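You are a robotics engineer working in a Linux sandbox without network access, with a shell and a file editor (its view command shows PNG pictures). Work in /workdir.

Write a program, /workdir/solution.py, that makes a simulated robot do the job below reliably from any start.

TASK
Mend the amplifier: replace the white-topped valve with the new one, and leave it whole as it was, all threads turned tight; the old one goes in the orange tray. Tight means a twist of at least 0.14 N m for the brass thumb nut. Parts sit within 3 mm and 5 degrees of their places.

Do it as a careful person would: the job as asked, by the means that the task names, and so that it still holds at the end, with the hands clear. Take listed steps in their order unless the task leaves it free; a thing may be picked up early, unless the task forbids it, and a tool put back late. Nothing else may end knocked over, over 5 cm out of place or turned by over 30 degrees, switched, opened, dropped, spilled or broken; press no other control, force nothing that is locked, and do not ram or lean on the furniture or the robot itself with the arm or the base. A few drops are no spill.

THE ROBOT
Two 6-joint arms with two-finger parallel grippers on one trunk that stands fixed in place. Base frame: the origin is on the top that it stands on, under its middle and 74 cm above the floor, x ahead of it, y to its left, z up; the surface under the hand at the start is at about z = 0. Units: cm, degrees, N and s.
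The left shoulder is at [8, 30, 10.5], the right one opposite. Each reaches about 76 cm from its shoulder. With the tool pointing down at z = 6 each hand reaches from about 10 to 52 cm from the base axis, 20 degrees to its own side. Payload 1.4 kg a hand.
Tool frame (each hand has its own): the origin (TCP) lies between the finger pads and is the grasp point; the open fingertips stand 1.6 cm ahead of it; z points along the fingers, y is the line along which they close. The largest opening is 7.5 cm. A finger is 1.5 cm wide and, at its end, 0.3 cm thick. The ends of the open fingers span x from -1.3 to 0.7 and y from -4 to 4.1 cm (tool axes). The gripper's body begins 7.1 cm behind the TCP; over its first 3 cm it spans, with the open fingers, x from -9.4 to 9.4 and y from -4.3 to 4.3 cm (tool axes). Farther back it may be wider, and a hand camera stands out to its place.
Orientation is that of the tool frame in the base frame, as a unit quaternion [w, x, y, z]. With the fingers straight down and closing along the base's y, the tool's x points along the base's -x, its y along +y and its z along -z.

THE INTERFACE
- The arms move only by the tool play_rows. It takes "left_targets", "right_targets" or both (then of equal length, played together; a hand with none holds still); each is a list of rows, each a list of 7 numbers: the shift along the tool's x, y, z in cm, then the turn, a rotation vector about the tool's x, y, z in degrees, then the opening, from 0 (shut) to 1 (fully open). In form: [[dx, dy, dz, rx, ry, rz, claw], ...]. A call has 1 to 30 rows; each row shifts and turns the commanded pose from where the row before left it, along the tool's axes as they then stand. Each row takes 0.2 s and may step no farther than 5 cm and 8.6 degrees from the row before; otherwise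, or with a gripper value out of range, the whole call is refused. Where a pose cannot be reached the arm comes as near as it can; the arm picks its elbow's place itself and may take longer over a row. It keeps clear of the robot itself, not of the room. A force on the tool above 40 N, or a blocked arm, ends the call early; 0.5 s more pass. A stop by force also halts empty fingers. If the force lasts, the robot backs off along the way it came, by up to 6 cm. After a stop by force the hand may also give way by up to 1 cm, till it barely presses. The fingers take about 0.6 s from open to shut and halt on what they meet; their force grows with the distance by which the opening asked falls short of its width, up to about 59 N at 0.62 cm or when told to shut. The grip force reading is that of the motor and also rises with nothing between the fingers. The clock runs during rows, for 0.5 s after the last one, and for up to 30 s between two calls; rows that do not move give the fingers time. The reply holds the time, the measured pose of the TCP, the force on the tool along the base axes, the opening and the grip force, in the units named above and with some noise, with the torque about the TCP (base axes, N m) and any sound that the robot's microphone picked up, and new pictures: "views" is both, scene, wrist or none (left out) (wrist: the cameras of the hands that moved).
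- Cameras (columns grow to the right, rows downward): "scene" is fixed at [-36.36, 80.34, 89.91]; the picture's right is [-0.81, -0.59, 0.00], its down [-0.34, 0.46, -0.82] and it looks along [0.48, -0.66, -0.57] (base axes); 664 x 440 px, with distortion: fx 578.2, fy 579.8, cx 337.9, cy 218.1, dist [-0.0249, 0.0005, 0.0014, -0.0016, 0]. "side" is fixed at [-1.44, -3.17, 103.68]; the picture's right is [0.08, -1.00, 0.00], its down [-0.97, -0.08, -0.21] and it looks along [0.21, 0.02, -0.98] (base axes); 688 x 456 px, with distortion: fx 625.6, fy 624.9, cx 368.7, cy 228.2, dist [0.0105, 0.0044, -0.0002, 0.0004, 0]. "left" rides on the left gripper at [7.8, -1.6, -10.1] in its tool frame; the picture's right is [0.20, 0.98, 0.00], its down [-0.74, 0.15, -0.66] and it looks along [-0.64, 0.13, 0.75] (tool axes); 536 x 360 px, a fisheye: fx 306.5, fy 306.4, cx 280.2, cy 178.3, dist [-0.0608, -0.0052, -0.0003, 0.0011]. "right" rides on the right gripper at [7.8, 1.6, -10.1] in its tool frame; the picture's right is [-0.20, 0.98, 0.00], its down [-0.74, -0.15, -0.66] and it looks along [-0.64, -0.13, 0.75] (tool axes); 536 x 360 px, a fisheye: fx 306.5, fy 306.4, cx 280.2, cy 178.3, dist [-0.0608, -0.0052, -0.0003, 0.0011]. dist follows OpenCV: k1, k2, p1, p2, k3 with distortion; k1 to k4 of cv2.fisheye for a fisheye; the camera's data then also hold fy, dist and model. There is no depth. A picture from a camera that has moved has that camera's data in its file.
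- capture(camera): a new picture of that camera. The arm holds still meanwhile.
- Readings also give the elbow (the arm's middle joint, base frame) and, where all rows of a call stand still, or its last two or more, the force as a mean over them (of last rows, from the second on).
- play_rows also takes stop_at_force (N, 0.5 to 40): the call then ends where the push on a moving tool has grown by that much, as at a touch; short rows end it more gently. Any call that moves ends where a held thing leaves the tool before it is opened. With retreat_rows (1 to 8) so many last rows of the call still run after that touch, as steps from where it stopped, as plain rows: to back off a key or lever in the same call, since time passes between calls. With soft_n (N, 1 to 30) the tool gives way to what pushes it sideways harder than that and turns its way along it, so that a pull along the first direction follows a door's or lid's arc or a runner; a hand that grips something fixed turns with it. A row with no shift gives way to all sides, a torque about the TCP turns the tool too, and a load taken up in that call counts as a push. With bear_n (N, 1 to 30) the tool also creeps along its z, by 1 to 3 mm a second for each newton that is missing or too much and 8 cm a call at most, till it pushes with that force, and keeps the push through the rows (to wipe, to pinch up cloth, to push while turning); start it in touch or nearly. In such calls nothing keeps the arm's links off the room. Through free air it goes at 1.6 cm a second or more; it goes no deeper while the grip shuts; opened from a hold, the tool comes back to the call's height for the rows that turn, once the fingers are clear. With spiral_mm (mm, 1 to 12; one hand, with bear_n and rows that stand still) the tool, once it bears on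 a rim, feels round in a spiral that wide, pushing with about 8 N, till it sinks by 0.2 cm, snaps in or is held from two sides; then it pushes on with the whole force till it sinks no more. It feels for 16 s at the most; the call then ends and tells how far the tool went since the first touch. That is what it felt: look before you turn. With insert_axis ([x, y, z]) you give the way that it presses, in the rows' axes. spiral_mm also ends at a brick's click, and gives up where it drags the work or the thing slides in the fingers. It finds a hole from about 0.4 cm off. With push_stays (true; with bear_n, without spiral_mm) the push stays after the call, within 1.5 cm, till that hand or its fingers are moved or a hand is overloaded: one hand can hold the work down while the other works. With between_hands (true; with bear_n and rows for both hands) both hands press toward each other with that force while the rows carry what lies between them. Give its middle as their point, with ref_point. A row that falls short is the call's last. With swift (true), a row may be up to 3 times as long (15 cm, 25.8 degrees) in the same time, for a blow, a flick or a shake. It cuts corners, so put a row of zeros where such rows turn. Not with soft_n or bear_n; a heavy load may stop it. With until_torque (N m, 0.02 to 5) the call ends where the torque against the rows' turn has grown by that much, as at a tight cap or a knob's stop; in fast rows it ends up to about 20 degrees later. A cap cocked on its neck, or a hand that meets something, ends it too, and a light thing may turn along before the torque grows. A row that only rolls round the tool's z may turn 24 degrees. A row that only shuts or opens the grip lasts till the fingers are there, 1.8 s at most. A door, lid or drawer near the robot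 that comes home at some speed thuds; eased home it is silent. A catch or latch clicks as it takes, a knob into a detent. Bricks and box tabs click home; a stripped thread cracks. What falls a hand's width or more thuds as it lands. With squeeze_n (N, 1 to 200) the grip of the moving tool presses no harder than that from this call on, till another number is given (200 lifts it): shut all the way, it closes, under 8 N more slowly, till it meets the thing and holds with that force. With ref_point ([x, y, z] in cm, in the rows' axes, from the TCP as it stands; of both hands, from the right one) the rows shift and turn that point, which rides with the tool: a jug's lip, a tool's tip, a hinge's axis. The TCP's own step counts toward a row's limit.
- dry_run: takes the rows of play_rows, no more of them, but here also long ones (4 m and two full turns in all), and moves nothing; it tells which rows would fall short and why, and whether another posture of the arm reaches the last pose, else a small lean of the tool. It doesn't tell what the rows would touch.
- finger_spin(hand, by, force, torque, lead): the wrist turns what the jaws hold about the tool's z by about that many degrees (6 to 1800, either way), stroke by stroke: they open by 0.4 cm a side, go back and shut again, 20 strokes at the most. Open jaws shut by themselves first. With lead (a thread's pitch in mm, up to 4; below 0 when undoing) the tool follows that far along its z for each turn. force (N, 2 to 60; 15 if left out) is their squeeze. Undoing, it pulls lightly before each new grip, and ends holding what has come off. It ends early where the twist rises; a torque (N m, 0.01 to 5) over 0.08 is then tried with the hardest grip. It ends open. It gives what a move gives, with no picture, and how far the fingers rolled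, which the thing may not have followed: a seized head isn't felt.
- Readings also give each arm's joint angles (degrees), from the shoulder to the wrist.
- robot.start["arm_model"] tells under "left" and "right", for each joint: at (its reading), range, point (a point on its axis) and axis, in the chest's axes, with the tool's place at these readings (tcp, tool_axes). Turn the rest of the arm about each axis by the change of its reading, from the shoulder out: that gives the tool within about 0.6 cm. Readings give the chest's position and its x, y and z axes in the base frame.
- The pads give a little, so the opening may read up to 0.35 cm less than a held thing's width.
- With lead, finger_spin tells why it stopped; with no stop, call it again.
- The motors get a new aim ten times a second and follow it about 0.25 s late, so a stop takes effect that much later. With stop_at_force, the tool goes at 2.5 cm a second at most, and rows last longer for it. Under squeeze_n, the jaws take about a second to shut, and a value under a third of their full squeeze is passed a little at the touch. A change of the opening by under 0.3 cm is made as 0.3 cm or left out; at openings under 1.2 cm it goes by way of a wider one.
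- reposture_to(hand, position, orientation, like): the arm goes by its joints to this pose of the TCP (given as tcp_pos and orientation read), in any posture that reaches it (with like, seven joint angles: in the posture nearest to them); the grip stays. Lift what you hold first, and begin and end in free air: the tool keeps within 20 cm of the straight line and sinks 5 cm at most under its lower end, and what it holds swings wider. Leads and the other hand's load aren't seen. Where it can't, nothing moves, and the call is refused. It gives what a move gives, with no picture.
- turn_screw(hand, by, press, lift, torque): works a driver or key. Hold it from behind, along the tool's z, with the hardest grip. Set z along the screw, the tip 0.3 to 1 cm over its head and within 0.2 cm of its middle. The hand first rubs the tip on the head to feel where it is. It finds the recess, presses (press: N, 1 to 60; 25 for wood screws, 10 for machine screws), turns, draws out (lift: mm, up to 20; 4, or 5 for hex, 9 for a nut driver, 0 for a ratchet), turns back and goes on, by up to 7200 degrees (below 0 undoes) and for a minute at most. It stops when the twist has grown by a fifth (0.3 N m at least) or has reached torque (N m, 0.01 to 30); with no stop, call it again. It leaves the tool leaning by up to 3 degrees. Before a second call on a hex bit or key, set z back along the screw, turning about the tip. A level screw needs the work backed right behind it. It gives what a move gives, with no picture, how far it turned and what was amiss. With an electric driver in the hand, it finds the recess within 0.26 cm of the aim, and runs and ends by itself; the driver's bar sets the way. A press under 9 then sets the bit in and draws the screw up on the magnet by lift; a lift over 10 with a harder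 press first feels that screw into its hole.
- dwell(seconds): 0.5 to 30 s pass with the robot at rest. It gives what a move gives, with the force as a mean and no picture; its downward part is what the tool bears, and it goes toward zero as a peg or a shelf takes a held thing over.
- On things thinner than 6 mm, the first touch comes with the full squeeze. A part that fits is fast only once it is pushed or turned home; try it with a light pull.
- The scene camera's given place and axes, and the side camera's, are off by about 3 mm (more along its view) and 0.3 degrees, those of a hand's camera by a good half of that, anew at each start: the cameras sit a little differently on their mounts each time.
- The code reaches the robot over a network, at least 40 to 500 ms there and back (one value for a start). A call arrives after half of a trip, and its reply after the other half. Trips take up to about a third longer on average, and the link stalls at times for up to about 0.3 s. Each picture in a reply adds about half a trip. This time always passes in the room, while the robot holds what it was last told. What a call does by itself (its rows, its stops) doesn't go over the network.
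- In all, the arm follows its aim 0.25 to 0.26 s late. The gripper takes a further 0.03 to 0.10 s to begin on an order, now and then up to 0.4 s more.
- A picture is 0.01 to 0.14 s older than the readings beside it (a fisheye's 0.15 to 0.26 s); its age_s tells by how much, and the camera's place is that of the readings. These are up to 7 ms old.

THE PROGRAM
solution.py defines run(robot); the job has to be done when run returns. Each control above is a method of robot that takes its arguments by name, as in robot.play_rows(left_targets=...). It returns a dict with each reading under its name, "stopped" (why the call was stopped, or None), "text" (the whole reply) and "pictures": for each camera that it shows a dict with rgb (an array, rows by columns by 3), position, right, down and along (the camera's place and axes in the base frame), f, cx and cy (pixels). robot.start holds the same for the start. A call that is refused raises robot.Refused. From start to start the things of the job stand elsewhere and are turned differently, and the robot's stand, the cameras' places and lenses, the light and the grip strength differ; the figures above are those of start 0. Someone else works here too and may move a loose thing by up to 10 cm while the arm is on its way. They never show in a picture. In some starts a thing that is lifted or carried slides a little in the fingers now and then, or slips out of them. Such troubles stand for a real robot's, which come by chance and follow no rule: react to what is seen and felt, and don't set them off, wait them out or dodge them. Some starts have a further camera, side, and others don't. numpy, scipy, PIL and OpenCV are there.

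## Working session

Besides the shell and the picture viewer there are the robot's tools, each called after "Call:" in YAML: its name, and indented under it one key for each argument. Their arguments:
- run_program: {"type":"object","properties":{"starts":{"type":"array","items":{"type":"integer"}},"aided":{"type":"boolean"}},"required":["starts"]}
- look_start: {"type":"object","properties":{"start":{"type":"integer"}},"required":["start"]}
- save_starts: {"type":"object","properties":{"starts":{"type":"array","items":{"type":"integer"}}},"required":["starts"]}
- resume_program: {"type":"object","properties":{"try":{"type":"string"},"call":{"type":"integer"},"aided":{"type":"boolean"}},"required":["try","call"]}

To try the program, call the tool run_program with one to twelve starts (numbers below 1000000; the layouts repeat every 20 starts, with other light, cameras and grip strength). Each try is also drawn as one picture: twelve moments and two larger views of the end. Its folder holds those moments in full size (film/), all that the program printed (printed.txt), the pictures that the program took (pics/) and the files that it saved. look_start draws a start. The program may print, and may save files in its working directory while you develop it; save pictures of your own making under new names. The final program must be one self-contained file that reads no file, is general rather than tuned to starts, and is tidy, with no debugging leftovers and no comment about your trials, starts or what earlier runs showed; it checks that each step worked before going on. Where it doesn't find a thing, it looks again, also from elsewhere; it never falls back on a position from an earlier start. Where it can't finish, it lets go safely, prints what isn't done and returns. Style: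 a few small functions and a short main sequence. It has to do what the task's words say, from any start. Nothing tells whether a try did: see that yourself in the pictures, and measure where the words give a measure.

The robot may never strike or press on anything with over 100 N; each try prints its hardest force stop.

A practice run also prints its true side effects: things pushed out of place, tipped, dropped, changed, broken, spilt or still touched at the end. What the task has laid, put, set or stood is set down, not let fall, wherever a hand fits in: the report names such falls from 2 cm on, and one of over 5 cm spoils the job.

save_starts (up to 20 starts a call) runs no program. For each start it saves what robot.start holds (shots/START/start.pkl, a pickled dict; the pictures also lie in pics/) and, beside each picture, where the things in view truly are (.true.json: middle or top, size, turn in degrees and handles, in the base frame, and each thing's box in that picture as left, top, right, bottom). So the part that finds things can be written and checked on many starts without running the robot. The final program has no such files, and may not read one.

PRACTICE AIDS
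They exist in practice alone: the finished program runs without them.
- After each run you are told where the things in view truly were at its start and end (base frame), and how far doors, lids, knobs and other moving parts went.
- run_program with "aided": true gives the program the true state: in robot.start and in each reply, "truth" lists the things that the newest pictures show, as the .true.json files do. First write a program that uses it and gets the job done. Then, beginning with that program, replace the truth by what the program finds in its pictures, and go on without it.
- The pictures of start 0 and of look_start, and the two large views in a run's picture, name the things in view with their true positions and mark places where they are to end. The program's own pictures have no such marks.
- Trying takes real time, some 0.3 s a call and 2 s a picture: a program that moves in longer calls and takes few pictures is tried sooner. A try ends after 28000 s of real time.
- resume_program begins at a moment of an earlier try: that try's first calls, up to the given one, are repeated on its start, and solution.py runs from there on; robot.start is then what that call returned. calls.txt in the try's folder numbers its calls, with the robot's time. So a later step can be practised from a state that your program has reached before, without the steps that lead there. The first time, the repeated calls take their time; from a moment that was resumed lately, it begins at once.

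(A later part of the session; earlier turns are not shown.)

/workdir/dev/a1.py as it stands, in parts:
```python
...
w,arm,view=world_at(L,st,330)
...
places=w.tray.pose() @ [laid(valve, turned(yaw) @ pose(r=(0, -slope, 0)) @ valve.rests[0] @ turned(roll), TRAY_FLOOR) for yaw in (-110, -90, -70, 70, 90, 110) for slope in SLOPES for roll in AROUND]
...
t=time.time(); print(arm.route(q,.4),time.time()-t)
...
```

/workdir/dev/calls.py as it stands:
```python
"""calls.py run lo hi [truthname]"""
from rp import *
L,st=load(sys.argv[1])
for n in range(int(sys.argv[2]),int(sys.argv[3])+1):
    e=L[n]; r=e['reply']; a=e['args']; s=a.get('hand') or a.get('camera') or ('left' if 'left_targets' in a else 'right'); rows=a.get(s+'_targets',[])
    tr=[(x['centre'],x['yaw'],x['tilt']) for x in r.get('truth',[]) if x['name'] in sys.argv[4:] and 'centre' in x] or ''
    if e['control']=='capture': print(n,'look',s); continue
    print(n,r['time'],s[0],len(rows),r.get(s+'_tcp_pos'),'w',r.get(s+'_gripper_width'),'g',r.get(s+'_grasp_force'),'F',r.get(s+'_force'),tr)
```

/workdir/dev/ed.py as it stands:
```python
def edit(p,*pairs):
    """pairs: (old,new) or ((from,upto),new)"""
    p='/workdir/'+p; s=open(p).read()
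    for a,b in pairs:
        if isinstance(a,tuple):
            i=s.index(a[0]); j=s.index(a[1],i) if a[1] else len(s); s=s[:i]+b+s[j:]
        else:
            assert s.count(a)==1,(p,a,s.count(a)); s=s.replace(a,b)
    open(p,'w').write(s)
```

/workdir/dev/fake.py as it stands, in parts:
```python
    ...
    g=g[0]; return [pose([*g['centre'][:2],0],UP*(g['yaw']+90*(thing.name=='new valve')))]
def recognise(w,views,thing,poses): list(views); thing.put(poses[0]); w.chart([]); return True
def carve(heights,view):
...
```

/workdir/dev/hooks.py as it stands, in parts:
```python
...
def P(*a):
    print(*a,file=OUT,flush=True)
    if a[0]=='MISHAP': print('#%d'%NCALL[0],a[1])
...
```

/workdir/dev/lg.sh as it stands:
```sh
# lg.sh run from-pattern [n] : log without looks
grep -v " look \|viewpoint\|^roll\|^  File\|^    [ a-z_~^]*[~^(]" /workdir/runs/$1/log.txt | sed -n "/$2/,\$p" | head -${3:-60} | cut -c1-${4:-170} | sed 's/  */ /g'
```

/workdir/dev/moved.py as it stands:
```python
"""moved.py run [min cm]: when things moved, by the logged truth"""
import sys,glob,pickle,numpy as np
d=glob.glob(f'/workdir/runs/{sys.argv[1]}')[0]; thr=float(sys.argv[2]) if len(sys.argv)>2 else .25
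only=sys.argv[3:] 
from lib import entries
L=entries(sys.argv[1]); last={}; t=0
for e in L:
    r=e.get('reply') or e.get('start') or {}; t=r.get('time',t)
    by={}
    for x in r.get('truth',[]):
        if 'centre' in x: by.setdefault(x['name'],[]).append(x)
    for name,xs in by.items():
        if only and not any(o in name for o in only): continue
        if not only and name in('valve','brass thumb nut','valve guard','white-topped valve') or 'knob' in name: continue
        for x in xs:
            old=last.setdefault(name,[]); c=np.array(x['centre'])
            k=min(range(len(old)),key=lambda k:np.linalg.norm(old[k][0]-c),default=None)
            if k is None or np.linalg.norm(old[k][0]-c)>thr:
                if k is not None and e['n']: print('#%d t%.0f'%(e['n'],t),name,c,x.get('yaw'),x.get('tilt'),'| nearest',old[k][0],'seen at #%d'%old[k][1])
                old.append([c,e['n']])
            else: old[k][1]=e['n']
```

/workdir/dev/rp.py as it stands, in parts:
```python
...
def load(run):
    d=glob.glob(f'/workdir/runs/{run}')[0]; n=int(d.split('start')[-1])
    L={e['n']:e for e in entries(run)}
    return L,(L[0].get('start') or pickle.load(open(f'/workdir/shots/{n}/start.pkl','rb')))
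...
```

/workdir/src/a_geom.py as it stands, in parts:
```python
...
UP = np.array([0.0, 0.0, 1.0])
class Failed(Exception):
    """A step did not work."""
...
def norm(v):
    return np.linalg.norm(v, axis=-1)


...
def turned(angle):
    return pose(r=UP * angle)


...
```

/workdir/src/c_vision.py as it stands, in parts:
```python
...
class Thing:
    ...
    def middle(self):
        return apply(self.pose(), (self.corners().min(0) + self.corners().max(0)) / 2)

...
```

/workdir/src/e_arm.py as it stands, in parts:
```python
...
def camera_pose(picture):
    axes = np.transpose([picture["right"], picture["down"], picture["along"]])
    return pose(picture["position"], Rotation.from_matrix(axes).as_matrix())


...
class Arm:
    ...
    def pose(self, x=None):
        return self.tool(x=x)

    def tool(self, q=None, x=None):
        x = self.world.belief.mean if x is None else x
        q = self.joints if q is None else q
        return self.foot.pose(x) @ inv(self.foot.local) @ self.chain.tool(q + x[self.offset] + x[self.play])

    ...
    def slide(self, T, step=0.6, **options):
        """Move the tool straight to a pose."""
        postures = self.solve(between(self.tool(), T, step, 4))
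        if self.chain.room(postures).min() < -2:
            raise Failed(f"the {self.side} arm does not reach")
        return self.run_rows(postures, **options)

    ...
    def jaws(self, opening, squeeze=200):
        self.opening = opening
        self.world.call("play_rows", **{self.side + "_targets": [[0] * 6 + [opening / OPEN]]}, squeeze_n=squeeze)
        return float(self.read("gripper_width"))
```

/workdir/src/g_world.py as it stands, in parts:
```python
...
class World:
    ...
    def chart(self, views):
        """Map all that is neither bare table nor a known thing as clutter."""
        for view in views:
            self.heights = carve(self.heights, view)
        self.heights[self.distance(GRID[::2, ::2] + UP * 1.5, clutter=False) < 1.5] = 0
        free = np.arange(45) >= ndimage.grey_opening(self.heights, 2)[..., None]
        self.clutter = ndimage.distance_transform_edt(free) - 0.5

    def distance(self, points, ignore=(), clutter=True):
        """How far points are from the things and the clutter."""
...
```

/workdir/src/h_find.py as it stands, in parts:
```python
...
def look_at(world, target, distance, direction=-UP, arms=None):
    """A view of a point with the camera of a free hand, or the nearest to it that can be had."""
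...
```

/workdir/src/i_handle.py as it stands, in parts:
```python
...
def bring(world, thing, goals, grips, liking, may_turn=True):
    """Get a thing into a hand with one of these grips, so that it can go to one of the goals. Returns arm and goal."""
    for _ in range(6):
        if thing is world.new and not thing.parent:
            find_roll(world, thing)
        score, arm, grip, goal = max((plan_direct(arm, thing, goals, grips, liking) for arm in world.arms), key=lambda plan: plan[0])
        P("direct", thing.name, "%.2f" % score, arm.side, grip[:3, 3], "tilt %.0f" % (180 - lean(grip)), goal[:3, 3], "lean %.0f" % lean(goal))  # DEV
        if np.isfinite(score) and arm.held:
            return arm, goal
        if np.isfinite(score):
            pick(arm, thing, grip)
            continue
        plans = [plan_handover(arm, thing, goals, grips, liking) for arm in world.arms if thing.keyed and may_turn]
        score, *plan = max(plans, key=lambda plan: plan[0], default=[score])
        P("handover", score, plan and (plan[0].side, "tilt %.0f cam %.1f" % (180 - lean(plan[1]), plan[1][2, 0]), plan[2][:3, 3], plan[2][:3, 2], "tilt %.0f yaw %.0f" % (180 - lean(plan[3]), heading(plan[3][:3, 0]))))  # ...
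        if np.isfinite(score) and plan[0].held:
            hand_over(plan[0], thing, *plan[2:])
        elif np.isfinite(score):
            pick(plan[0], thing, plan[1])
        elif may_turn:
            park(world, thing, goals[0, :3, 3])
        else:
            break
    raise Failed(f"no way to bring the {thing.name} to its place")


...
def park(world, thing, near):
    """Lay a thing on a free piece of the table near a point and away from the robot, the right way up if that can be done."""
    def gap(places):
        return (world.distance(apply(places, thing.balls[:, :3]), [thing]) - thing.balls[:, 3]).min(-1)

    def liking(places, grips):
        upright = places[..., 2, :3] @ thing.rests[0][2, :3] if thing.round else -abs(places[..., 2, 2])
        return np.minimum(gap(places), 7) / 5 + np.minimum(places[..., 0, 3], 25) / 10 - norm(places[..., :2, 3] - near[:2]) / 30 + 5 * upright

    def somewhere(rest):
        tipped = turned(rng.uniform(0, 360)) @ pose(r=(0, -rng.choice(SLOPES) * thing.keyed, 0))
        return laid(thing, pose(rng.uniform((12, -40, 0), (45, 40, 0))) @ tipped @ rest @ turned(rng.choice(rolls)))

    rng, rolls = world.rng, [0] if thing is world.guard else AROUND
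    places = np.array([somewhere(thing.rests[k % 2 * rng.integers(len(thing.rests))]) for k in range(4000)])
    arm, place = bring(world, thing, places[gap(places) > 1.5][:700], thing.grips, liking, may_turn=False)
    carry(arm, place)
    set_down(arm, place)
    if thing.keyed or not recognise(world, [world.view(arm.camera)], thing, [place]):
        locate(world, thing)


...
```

View /workdir/v/z.png

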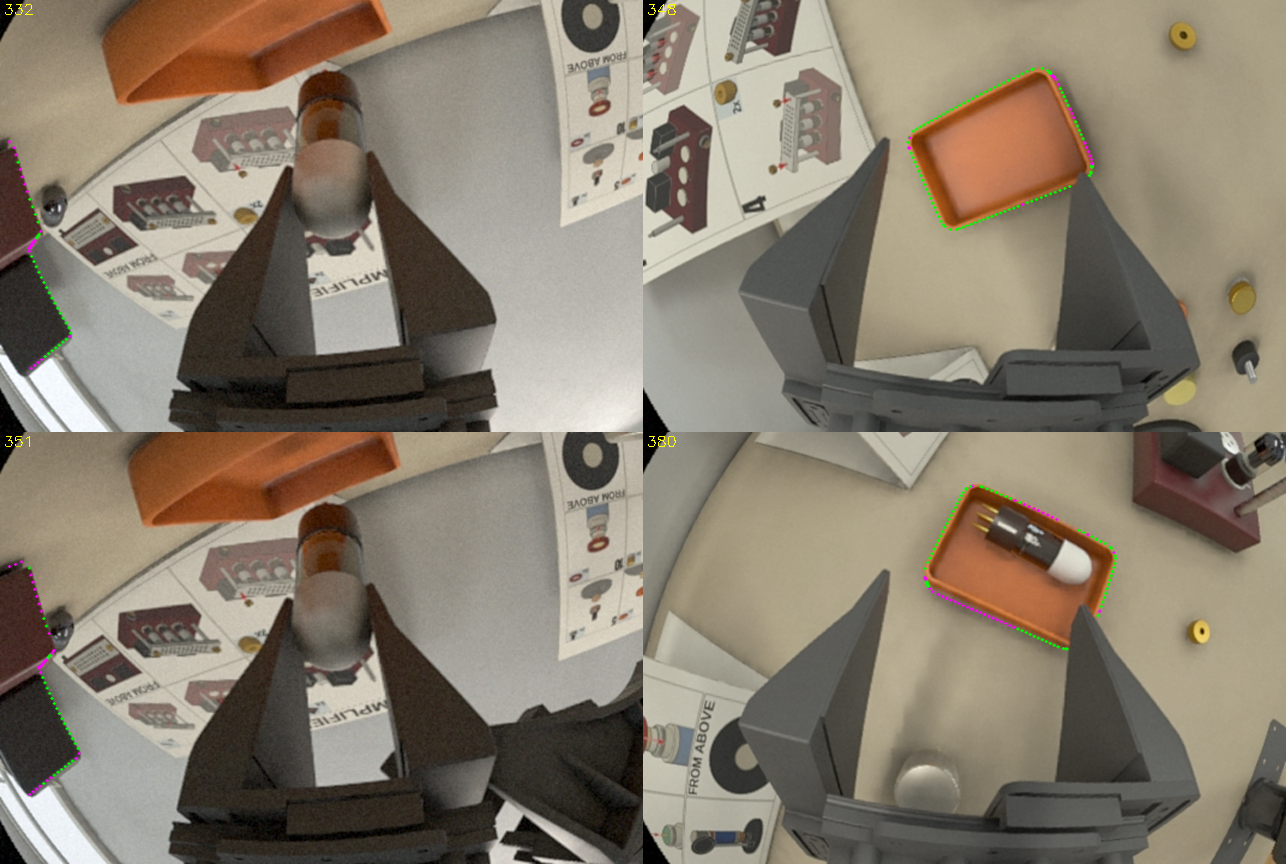

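```bash
cd /workdir/dev; python3 calls.py 020_start10 350 370 | cut -c1-120; grep -v "stops so far" ../runs/020_start10/log.txt | sed -n '/lowered new/,/put_guard_on/p' | grep misfit | cut -c1-120 | head -12; for s in 15 17 18 19 23 24 26 29 32 33; do echo -n "$s: "; sed -n '/lowered new/,/put_guard_on/p' ../runs/020_start$s/log.txt | grep "misfit\|snap" | sed 's/.*misfit \[[^]]* \([^ ]\+\) *\] \[[^]]*\] \[.* \([^ ]\+\) *\]/\1\/\2/; s/.*heard.*/SNAP/' | tr '\n' ' ' | cut -c1-200; echo; done
```

```text
350 look right
351 763.9 r 4 [12.79, 3.34, 14.07] w 2.83 g 21.9 F [0.7, 0.6, -0.3] 
352 764.8 r 1 [12.71, 3.35, 14.12] w 2.83 g 22.3 F [0.6, 0.5, -0.9] 
353 765.7 r 1 [12.88, 3.35, 14.24] w 2.83 g 21.4 F [1.5, 6.2, -0.1] 
354 766.6 r 1 [12.72, 3.35, 14.31] w 2.83 g 21.8 F [1.8, 4.1, -0.2] 
355 look right
356 769.8 r 8 [12.65, 3.32, 13.76] w 2.83 g 21.7 F [1.2, 6.3, 4.9] 
357 look right
358 771.9 r 3 [12.65, 3.3, 13.16] w 2.83 g 21.6 F [-0.7, -3.7, 5.3] 
359 look right
360 774.1 r 3 [12.79, 3.28, 13.11] w 2.83 g 21.6 F [-1.2, -4.6, 7.9] 
361 look right
362 776.3 r 3 [12.85, 3.26, 13.02] w 2.83 g 22.0 F [-0.4, 0.0, 16.7] 
363 look right
364 778.5 r 3 [12.83, 3.26, 12.91] w 2.83 g 22.6 F [-0.7, 0.4, 17.5] 
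365 look right
366 780.8 r 3 [12.69, 3.43, 12.67] w 2.83 g 22.0 F [-0.8, 0.7, -0.3] 
367 look right
368 782.6 r 0 [12.7, 3.42, 12.68] w 2.83 g 22.5 F [0.1, 0.6, -0.1] 
369 783.9 r 3 [12.74, 3.31, 12.43] w 2.83 g 21.7 F [-0.6, -0.8, 19.3] 
370 785.2 r 3 [12.75, 3.44, 12.7] w 2.83 g 22.1 F [-0.3, -3.2, 0.3] 
   misfit [ 0.02 -0.    0.62] [-0.7   0.3   0.13] [-0.7 -3.7  5.3]
   misfit [ 0.02 -0.    0.62] [-0.6   0.26  0.03] [-1.2 -4.6  7.9]
   misfit [ 0.04 -0.    0.57] [-0.67  0.1   0.16] [-0.4  0.  16.7]
   misfit [ 0.04 -0.01  0.5 ] [-0.64  0.12  0.13] [-0.7  0.4 17.5]
   misfit [ 0.14 -0.03  0.11] [-0.   -0.27  0.14] [-0.8  0.7 -0.3]
   misfit [ 0.1  -0.02  0.11] [0.1  0.08 0.19] [-0.3 -3.2  0.3]
   misfit [-0. -0.  0.] [ 0.   -0.    0.05] [-3.  -9.3 -6.3]
15: 0.58/6.3 0.55/14.1 0.49/15.5 SNAP 0.01/15.8 0.03/-0.1 0./-2.6 

17: 0.67/9.4 0.61/13.3 0.55/15.5 0.47/16.2 SNAP 0.05/17.9 0.08/-4. 0./-5.6 

18: 0.69/11.2 0.61/8.7 0.56/13.9 0.51/17.5 SNAP 0.12/19.2 0.13/1.7 0./-4.2 

19: 0.61/9.4 0.57/13.3 0.52/16.7 0.46/17.6 SNAP 0.01/19.2 0.02/-0.8 0./-3.9 

23: 0.68/10.6 0.66/11.3 0.57/15.2 0.52/19.3 SNAP 0.1/19.6 0.12/-4. 0./-1.4 

24: 0.57/10.1 0.52/12.7 0.44/17.9 SNAP -0.01/18.5 -0.01/-3.5 0./-5.1 

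26: 0.54/10.6 0.49/12.8 0.43/15.8 SNAP -0.03/17.2 -0.02/-5.7 -0./-3. 

29: 1.11/11.6 0.59/9.8 0.46/8.1 0.4/16.2 SNAP -0.04/18.4 -0.05/-0.1 -0./-4.5 

32: 0.57/11.7 0.52/13.6 0.43/16.3 SNAP 0.01/15.2 0.05/-6.3 -0./-3.6 

33: 0.66/10.5 0.63/12.4 0.55/14.9 0.5/16.4 SNAP 0.12/19.2 0.14/1.1 0./-4.9 
```

```bash
cd /workdir/dev; python3 moved.py 020_start17 1.5 "valve guard" | head -12; python3 calls.py 020_start17 412 416 | cut -c1-140;  bash lg.sh 020_start17 "put_guard_on 0" 22 150 | grep -v misfit; grep "#431 look\|#42[5-9] look" ../runs/020_start17/log.txt | cut -c1-150
```

```text
#283 t578 valve guard [24.5 -0.7 17.5] -96.0 0 | nearest [24.5 -0.7 14.1] seen at #282
#285 t584 valve guard [32.9 35.2  3.9] 5.0 1 | nearest [24.5 -0.7 14.1] seen at #282
#287 t587 valve guard [33.  35.2  1.3] 6.0 0 | nearest [32.9 35.2  3.9] seen at #286
#430 t840 valve guard [42.1 38.7  0.7] 6.0 0 | nearest [33.  35.2  1.3] seen at #429
#453 t878 valve guard [42.1 38.8  3.4] 5.0 1 | nearest [42.1 38.7  0.7] seen at #452
#455 t886 valve guard [27.3  4.9 23.7] -83.0 15 | nearest [24.5 -0.7 17.5] seen at #284
#460 t892 valve guard [24.4 -0.8 15.6] -96.0 0 | nearest [24.5 -0.7 14.1] seen at #459
412 806.8 l 1 [33.24, 35.1, 1.96] w 6.61 g 0.2 F [2.4, 0.4, 2.0] 
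413 807.7 l 1 [33.14, 35.2, 1.84] w 6.61 g 0.0 F [-2.7, -1.3, -0.3] 
414 809.5 l 1 [33.15, 35.2, 1.83] w 5.19 g 22.3 F [-2.3, -0.5, -1.3] 
415 812.7 l 9 [32.95, 35.04, 3.99] w 0.32 g 0.0 F [2.1, 0.8, 0.2] 
416 813.9 l 1 [32.95, 35.07, 3.99] w 1.7 g 0.2 F [-0.4, 0.0, 0.5] 
===== put_guard_on 0 t 792.4 call 402
direct guard -1.57 left [-0.45 -0. 0.49] tilt 15 [24.8 -0.85 14.8 ] lean 0
 #415 play_rows 812.7 ['stopped in row 7 (left hand): the held thing left the tool; the commanded pose is now the measured one']
MISHAP the guard slipped out of the fingers [('put_guard_on', 1665), ('bring', 1382), ('pick', 1354), ('slide', 754), ('run_rows', 707), ('call', 954)
===== put_guard_on 1 t 812.7 call 415
candidates amplifier [(0.59, 28.0, -1.5, 260), (0.44, 37.0, -2.5, 80), (0.39, 29.5, -0.5, 130), (0.38, 32.0, -6.0, 0)]
recognise amplifier [0.58]
candidates guard [(0.81, 33.5, 35.0, 10), (0.8, 33.5, 35.5, 190), (0.59, 54.5, 15.0, 270), (0.59, 46.5, -38.0, 180)]
recognise guard [1.01]
direct guard -1.57 left [-0.45 -0. 0.49] tilt 15 [24.78 -0.87 14.8 ] lean 0
MISHAP the guard is not where it was [('put_guard_on', 1665), ('bring', 1382), ('pick', 1349), ('reach', 1312), ('confirm', 1014)]
===== put_guard_on 2 t 840.1 call 431
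candidates amplifier [(0.59, 28.0, -1.5, 260), (0.44, 37.0, -2.5, 80), (0.39, 29.5, -0.5, 130), (0.38, 32.0, -6.0, 0)]
recognise amplifier [0.6]
candidates guard [(0.82, 42.0, 38.5, 10), (0.82, 42.5, 39.0, 190), (0.59, 46.5, -38.0, 180), (0.59, 54.5, 15.0, 270)]
recognise guard [1.06]
direct guard -1.63 left [-0.45 -0. 0.49] tilt 15 [24.78 -0.87 14.8 ] lean 0
direct guard -0.45 left [-0.44 0.01 0.36] tilt 15 [24.78 -0.87 14.8 ] lean 0
 lowered guard 0 0.46
  #425 look si ampli 0.85/328 valve 0.76/34 valve 0.79/34 valve 0.78/32
  #427 look le ampli 0.09/23 valve 0.00/0 valve 0.00/0 valve 0.00/0
  #427 look le valve 0.00/0 valve 0.00/0 valve 0.00/0
  #429 look le guard 0.95/269
  #431 look le ampli 0.00/0 valve 0.00/0 valve 0.00/0 valve 0.00/0 guard 0.11/486
  #431 look le ampli 0.00/0 valve 0.00/0 valve 0.00/0 valve 0.00/0
  #431 look le ampli 0.00/0 valve 0.00/0 valve 0.00/0 valve 0.00/0 guard 0.39/483
  #431 look le ampli 0.00/0 valve 0.00/0 valve 0.00/0 valve 0.00/0
```

```bash
cd /workdir/dev; python3 - <<'E'
from ed import *
edit('src/h_find.py',
('''def recognise(''','''def size_up(world, point):
    """Look at a point from all round, to learn how much room there is beside it."""
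    for yaw in range(0, 360, 60):
        world.chart([look_at(world, point, 32, turned(yaw)[:3, 0] * 0.6 - UP)])


def recognise('''))
edit('src/i_handle.py',
('''    raise Failed(f"no way to bring''','''    size_up(world, goals[0, :3, 3] if thing.parent in world.arms else thing.middle())
    raise Failed(f"no way to bring'''),
('''        return np.minimum(gap(places), 7) / 5 + np.minimum(places[..., 0, 3], 25) / 10 - norm(places[..., :2, 3] - near[:2]) / 30 + 5 * upright
''','''        spots = places[..., :3, 3]
        room = np.minimum(gap(places), 7) + np.minimum(world.distance(spots + UP * 24), 19) + np.minimum(spots[..., 0], 25) / 2
        return room / 5 - norm((spots - near)[..., :2]) / 30 + 5 * upright
'''),
('near a point and away from the robot, the right way up if that can be done.','near a point, well clear of tall things and if possible the right way up.'))
E
cd ../runs; ls | wc -l; grep -c "slipped out\|held thing left" */log.txt | grep -v ":0"; grep -h "MISHAP.*slipped" */log.txt | cut -c1-130; ls -d 01[5-9]* 02* | tr '\n' ' '; cat ../dev/fake.py | head -80
```

```text
47
019_start7/log.txt:1
020_start15/log.txt:1
020_start17/log.txt:2
020_start18/log.txt:1
020_start29/log.txt:1
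MISHAP the guard slipped out of the fingers [('put_guard_on', 1665), ('bring', 1382), ('pick', 1354), ('slide', 754), ('run_rows',
015_start16 016_start0 016_start11 016_start13 016_start2 017_start0 017_start11 017_start13 017_start2 017_start5 017_start8 018_start11 019_start1 019_start12 019_start13 019_start3 019_start4 019_start6 019_start7 019_start9 020_start10 020_start14 020_start15 020_start17 020_start18 020_start19 020_start23 020_start24 020_start26 020_start29 020_start32 020_start33 """fake.py start: runs solution.py on a kinematic stand-in (no vision, no physics)"""
import sys,os,json,glob,pickle,time
D='/tmp/fake/'+sys.argv[1]; os.makedirs(D,exist_ok=True); os.chdir(D)
exec(compile(open('/workdir/solution.py').read(),'/workdir/solution.py','exec'))
def all_truth(n):
    out={}
    for m in (n,(n+20)%40):
        for f in glob.glob(f'/workdir/shots/{m}/pics/*.true.json'):
            j=json.load(open(f))
            for t in (j if isinstance(j,list) else j.get('things',[])):
                if 'centre' in t: out[t['name'],tuple(t['centre'])]=t
    return list(out.values())
class Fake:
    class Refused(Exception): pass
    def __init__(s,n):
        s.start=pickle.load(open(f'/workdir/shots/{n}/start.pkl','rb')); s.start['truth']=all_truth(n); s.t=0
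        s.cmd={h:tool_pose(s.start,h) for h in ('left','right')}; s.ch={h:Chain(s.start,h) for h in s.cmd}; s.q={h:s.ch[h].solve(s.cmd[h]) for h in s.cmd}; s.w={h:7.5 for h in s.cmd}; s.thick={h:0 for h in s.cmd}
    def resume(s):
        import base64,zlib
        st=pickle.loads(zlib.decompress(base64.b64decode(CKPT)))['state']; s.start.update(st['reading'])
        for h,a in zip(s.cmd,st['arms']): s.cmd[h]=a['command']; s.q[h]=s.ch[h].solve(tool_pose(s.start,h)); s.w[h]=s.start[h+'_gripper_width']
    def reply(s):
        r=dict(time=round(s.t,1),stopped=None,text='',pictures={})
        for h in s.cmd:
            T=s.ch[h].tool(s.q[h]); r[h+'_tcp_pos']=T[:3,3].tolist(); r[h+'_orientation']=np.roll(Rotation.from_matrix(T[:3,:3]).as_quat(),1).tolist(); r[h+'_gripper_width']=s.w[h]
        return r
    def play_rows(s,**k):
        for h in s.cmd:
            rows=k.get(h+'_targets',[]); assert len(rows)<=30
            for r in rows:
                f=3 if k.get('swift') else 1; assert norm(np.array(r[:3]))<=5*f and norm(np.array(r[3:6]))<=8.6*f and 0<=r[6]<=1,r
                s.cmd[h]=s.cmd[h]@pose(r[:3],r[3:6]); c=s.ch[h].solve(s.cmd[h]); s.q[h]=np.clip(s.q[h],c-FRICTION,c+FRICTION); s.w[h]=r[6]*7.5 or s.thick[h]; s.t+=.2
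        s.t+=.7; return s.reply()
    def dwell(s,seconds): return s.reply()
    def reposture_to(s,**k): return s.reply()
    def capture(s,camera): return dict(stopped=None,text='',pictures={camera:s.start['pictures'][camera]})
def _match(w,view,things):
    for t in things: w.belief.forget(t.block,np.zeros(6))
    return {t:.9 for t in things}
World.match=_match
NAMES={'amplifier':'valve amplifier','tray':'orange tray','valve holder':'valve holder','new valve':'valve'}
def candidates(views,thing):
    g=[t for t in TRUTH if t['name']==NAMES[thing.name] and (t['name']!='valve' or t['centre'][2]<3)]
    if not g: h=[t for t in TRUTH if t['name']=='valve holder'][0]['centre']; g=[dict(centre=(h[0],h[1]+44),yaw=20)]
    g=g[0]; return [pose([*g['centre'][:2],0],UP*(g['yaw']+90*(thing.name=='new valve')))]
def recognise(w,views,thing,poses): list(views); thing.put(poses[0]); w.chart([]); return True
def carve(heights,view):
    g=GRID[::2,::2]; H=np.zeros_like(heights); h=[t for t in TRUTH if t['name']=='valve holder'][0]['centre']
    H[(g[...,1]<h[1]-21)|(g[...,0]>h[0]+25)]=28
    for t in TRUTH:
        if 'leaflet' in t['name'] or 'micro' in t['name'] or 'foam' in t['name']:
            d=g-t['centre']
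            if 'leaflet' in t['name']: H=np.maximum(H,((abs(d[...,1])<20)*np.clip((d[...,0]+7)*3.3,0,28)).astype(int))
            else: H[norm(d[...,:2])<3]=8
    d=g-h-[20,23,0]; H=np.maximum(H,((abs(d[...,1])<20)*np.clip((d[...,0]+8)*3.3,0,28)).astype(int))
    for y in (-30,30): H[(abs(g[...,0]-6)<5)&(abs(g[...,1]-y)<10)]=4
    H[norm(g)<6]=12
    return H
def pick_out_old_valve(w): w.old=w.valves[1]
def check_places(w,s): pass
def locate(w,t): T=t.pose(); t.put(pose(t.middle()*[1,1,0],UP*heading(T[:3,2]))@t.rests[0])
_clamp=clamp
def clamp(arm,thing,*a): arm.world.robot.thick[arm.side]=thing.width-.1; _clamp(arm,thing,*a)
_stroke=stroke
def stroke(arm,nut,grips,way,s): _stroke(arm,nut,grips,way,s); nut.local=nut.local.copy(); nut.local[2,3]=np.clip(nut.local[2,3]+way*.3,14.8,15.4)
Arm.press=lambda a,T,p,f:a.slide(T)
_tight=is_tight
def white_in_tray(w): look_at(w,w.tray.middle(),27); return True
def find_roll(w,v): v.put(v.relative()@turned(100))
def is_tight(a,n,g): _tight(a,n,g); return True
if __name__=='__main__':
    np.random.seed(int(sys.argv[1])); t=time.time(); r=Fake(int(sys.argv[1])); TRUTH=r.start['truth']; 'CKPT' in globals() and r.resume(); run(r); print(''.join(open('log.txt').readlines()[-int(sys.argv[2]):]),'sim %.0f cpu %.0f calls %d'%(r.t,time.time()-t,NCALL[0]))
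```

```bash
cd /workdir/runs; for r in 019_start7 020_start15 020_start18 020_start29; do echo $r; grep -B3 -A2 "held thing left" $r/log.txt | grep -v look | cut -c1-210 | head -6; done; grep -h MISHAP 019*/log.txt 020_start{10,15,18,19,23,24,26,29,32}/log.txt | cut -c1-150 | sort | uniq -c | sort -rn | head -20
```

```text
019_start7
direct new valve -inf left [0.26 0.91 3.38] tilt 75 [23.05 -3.82  4.  ] lean 0
handover -1.958025760245361 ('right', 'tilt 75 cam 1.0', array([38.  ,  1.17, 15.63]), array([-0.64,  0.2 ,  0.74]), 'tilt 10 yaw -0')
  #343 play_rows 681.3 ['stopped in row 6 (right hand): the held thing left the tool; the commanded pose is now the measured one']
MISHAP the right arm was stopped on its way [('plug_in', 1600), ('bring', 1349), ('hand_over', 1322), ('travel', 725)]
===== plug_in 1 t 681.3 call 343
020_start15
  twist 0.08 [-0.28 -0.12  0.3 ]
  twist 0.01 [-0.13  0.02  0.27]
  twist 0.02 [-0.19  0.02  0.32]
  #995 play_rows 1754.7 ['stopped in row 30 (right hand): the held thing left the tool; the commanded pose is now the measured one']
020_start18
  twist 0.01 [-0.15  0.07  0.27]
  twist 0.01 [-0.21  0.02  0.21]
  twist -0.04 [-0.2  0.1  0.2]
  #1057 play_rows 1759.5 ['stopped in row 1 (right hand): the held thing left the tool; the commanded pose is now the measured one']
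020_start29
  twist 0.02 [0.31 0.03 0.22]
  twist 0.01 [0.35 0.01 0.25]
  twist -0.09 [0.15 0.06 0.33]
  #1305 play_rows 2282.9 ['stopped in row 15 (left hand): the held thing left the tool; the commanded pose is now the measured one']
stroke left 15 h -0.06 t 2293.1
      6 MISHAP the left arm does not reach [('put_nut_on', 1626), ('tighten', 1542), ('come_to_nut', 1472), ('reach', 1274), ('settle', 747), ('slide', 741)]
      5 MISHAP no way to bring the guard to its place [('put_guard_on', 1613), ('bring', 1353), ('park', 1384), ('bring', 1356)]
      4 MISHAP the thumb nut does not get tight [('put_nut_on', 1678), ('tighten', 1603)]
      3 MISHAP the new valve is not where it was [('plug_in', 1601), ('lower_onto', 1416), ('line_up', 1396), ('misfit', 1403), ('confirm', 985)]
      2 MISHAP the new valve is nowhere to be seen [('look_round', 1178), ('locate', 1119)]
      2 MISHAP the new valve is not where it was [('plug_in', 1600), ('bring', 1337), ('find_roll', 1094)]
      1 MISHAP the valve is not where it was [('put_in_tray', 1584), ('bring', 1343), ('pick', 1316), ('confirm', 985)]
      1 MISHAP the thumb nut is not where it was [('put_nut_on', 1622), ('bring', 1343), ('pick', 1310), ('reach', 1273), ('confirm', 985)]
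      1 MISHAP the right arm was stopped on its way [('plug_in', 1600), ('bring', 1349), ('hand_over', 1322), ('travel', 725)]
      1 MISHAP the new valve does not go in [('plug_in', 1601), ('lower_onto', 1426)]
      1 MISHAP the guard is not where it was [('put_guard_on', 1613), ('bring', 1343), ('pick', 1310), ('reach', 1273), ('confirm', 985)]
```

```bash
cd /workdir/dev; cat build.py; python3 - <<'E'
import pickle
for n in (20,21,22,25,27,28,30,31,34,35,37,38,39):
    s=pickle.load(open(f'/workdir/shots/{n}/start.pkl','rb')); print(n,s['pictures']['scene']['f'],'side' in s['pictures'],end=' | ')
E
sed -n 62,100p ../src/f_colour.py
```

```text
"""build.py [experiment.py] [checkpoint.pkl] | build.py final"""
import sys,glob,base64,zlib,pickle
a=sys.argv[1:]
src=''.join(open(f).read() for f in sorted(glob.glob('/workdir/src/[a-z]_*.py')))
if a==['final']:
    src=''.join(l for l in src.splitlines(True) if '# DEV' not in l).rstrip()+'\n'
else:
    for x in a:
        if x.endswith('.py'): src+=open(x).read()+'\n'
        else: src+='CKPT=%r\n'%base64.b64encode(zlib.compress(open(x,'rb').read())); print('resume at call',pickle.load(open(x,'rb'))['n'])
    src+=open('/workdir/dev/hooks.py').read()
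compile(src,'s','exec'); open('/workdir/solution.py','w').write(src)
20 578.2 True | 21 578.2 True | 22 578.2 True | 25 578.2 True | 27 578.2 True | 28 578.2 True | 30 578.2 True | 31 578.2 True | 34 578.2 True | 35 578.2 True | 37 578.2 True | 38 578.2 True | 39 578.2 True |     @functools.cache
    def layer(z):
        seen, inside = map(np.array, zip(*[view.probe(image, GRID + UP * z) for view, image in zip(views, images)]))
        clear = inside & (seen[..., 3] > [norm(GRID + UP * z - view.eye[:3, 3]) - 1 for view in views])
        return seen[..., :3], clear, (seen[..., 4] * inside).max(0)

    def evidence(colour, z):
        seen, clear, bare = layer(z)
        alike = clear * likeness(seen, colour)
        return np.maximum(bare, alike.max(0)) if colour == "table" else (1 - bare) * alike.sum(0) / (clear.sum(0) + 0.4)

    yaws, parts, edges = np.arange(0, 1 if thing.round else 360, 10), top_view(thing), (np.arange(-31, 31) + 0.5) * CELL
    score = np.float32([WORKSPACE] * len(yaws))
    for colour, points in parts.items():
        share, levels = np.zeros_like(score), np.round(points[:, 2] / 0.7) * 0.7
        for z in np.unique(levels):
            image = np.float32(evidence(colour, z))
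            for k, yaw in enumerate(yaws):
                kernel = np.histogram2d(*apply(turned(yaw), points[levels == z])[:, :2].T, edges)[0]
                share[k] += cv2.filter2D(image, -1, kernel / len(points), borderType=cv2.BORDER_CONSTANT)
        score *= (0.05 + np.abs(share)) ** (1 / len(parts))
    peaks = np.argwhere((score > 0.28) & (score == ndimage.maximum_filter(score, (11, 11, 11), mode="wrap")))
    peaks = peaks[np.argsort(-score[tuple(peaks.T)])[:4]]
    P("candidates", thing.name, [(round(float(score[k, i, j]), 2), *GRID[i, j, :2].tolist(), int(yaws[k])) for k, i, j in peaks])  # DEV
    return [pose(GRID[i, j]) @ turned(yaws[k]) for k, i, j in peaks]


def roll_score(view, valve, scene):
    """How much the pins and the mark of a valve look as they do in the view."""
    uv = view.pixels(apply(inv(view.camera.pose()) @ valve.pose(), rod(1.6, 0, 3.4)))
    uv = np.stack(np.meshgrid(*np.linspace(uv.min(0), uv.max(0), 60).T), -1).reshape(-1, 2).clip(0, view.size - 1)
    brightness, _, yellowness = sample(view.tones, uv).T
    colours = np.array([solid.colour if solid else "table" for solid in first_hits(view, scene, uv)[0]])
    pins = (yellowness[colours == "brass"] - 0.5) * 3
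    mark = (brightness[colours == "ivory"] - np.average(brightness, weights=(colours == "brown") + 1e-6) - 0.17) * 3
    return pins.clip(-1, 1).sum() + mark.clip(-0.5, 0.5).sum()
```

```bash
cd /workdir/dev; cat > mkfault.py <<'E'
"""mkfault.py START:name:count:dx,dy,dz ... -> x_fault.py (drops the held thing at its count-th carry, after a shift)"""
import sys,pickle,numpy as np
F=[]
for a in sys.argv[1:]:
    n,name,count,d=a.split(':'); s=pickle.load(open(f'/workdir/shots/{n}/start.pkl','rb'))
    F.append((list(map(float,s['pictures']['scene']['position']))+list(map(float,s['left_tcp_pos'])),name,int(count),eval(d)))
print(F)
open('x_fault.py','w').write(f'''
FAULTS={F!r}
_carry=carry; _count={{}}
def carry(arm,place):
    s=arm.world.robot.start; key=np.r_[s['pictures']['scene']['position'],s['left_tcp_pos']]; t=arm.held
    _count[t.name]=_count.get(t.name,0)+1
    for k,name,count,d in FAULTS:
        if abs(key-k).max()<.03 and t.name.replace(' ','_')==name and _count[t.name]==count:
            print('test drop',name,'at call',NCALL[0]); P('TEST DROP',NCALL[0])
            arm.slide(pose(arm.world.amplifier.pose()[:3,:3]@d)@arm.tool()); arm.jaws(t.width+1.5); arm.jaws(0,25)
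    return _carry(arm,place)
''')
E
python3 - <<'E'
from rp import *
for r in ('020_start23','020_start33'):
    L,st=load(r); s=pickle.load(open(f'/workdir/shots/{r[-2:]}/start.pkl','rb')); print(st['pictures']['scene']['position'],s['pictures']['scene']['position'],st['left_tcp_pos'],s['left_tcp_pos'],'start' in L[0])
E
python3 mkfault.py 20:thumb_nut:1:0.3,0,0.3 21:thumb_nut:2:0,-4,0.5 22:thumb_nut:3:0,0,3 25:thumb_nut:4:0,0,7 27:valve:1:0,-1,0 28:guard:1:0,-1,0 30:new_valve:1:0,0,0 31:thumb_nut:1:0,1.5,0.3 | cut -c1-300; python3 build.py x_fault.py; python3 fake.py 14 2;  python3 fake.py 3 2
```

```text
[-21.9  -36.25  91.4 ] [-21.9  -36.25  91.4 ] [39.51, 29.49, 11.79] [39.51, 29.49, 11.79] True
[-3.76 42.57 85.1 ] [-3.76 42.57 85.1 ] [39.71, 29.44, 11.6] [39.71, 29.44, 11.6] True
[([-28.31, 51.91, 67.9, 39.84, 29.4, 12.57], 'thumb_nut', 1, (0.3, 0, 0.3)), ([-46.89, -67.17, 102.85, 39.7, 29.47, 11.55], 'thumb_nut', 2, (0, -4, 0.5)), ([-35.08, -73.76, 103.37, 39.68, 29.49, 11.58], 'thumb_nut', 3, (0, 0, 3)), ([-11.12, 64.93, 119.24, 39.73, 29.46, 11.58], 'thumb_nut', 4, (0, 0,
The new valve is in, the guard is on, both nuts are tight and the old valve lies in the tray.
===== stand_back 0 t 512.9 call 352
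cpu 26 s, memory 290 MB
 sim 518 cpu 19 calls 354
The new valve is in, the guard is on, both nuts are tight and the old valve lies in the tray.
===== stand_back 0 t 525.5 call 354
cpu 32 s, memory 298 MB
 sim 531 cpu 27 calls 356
```

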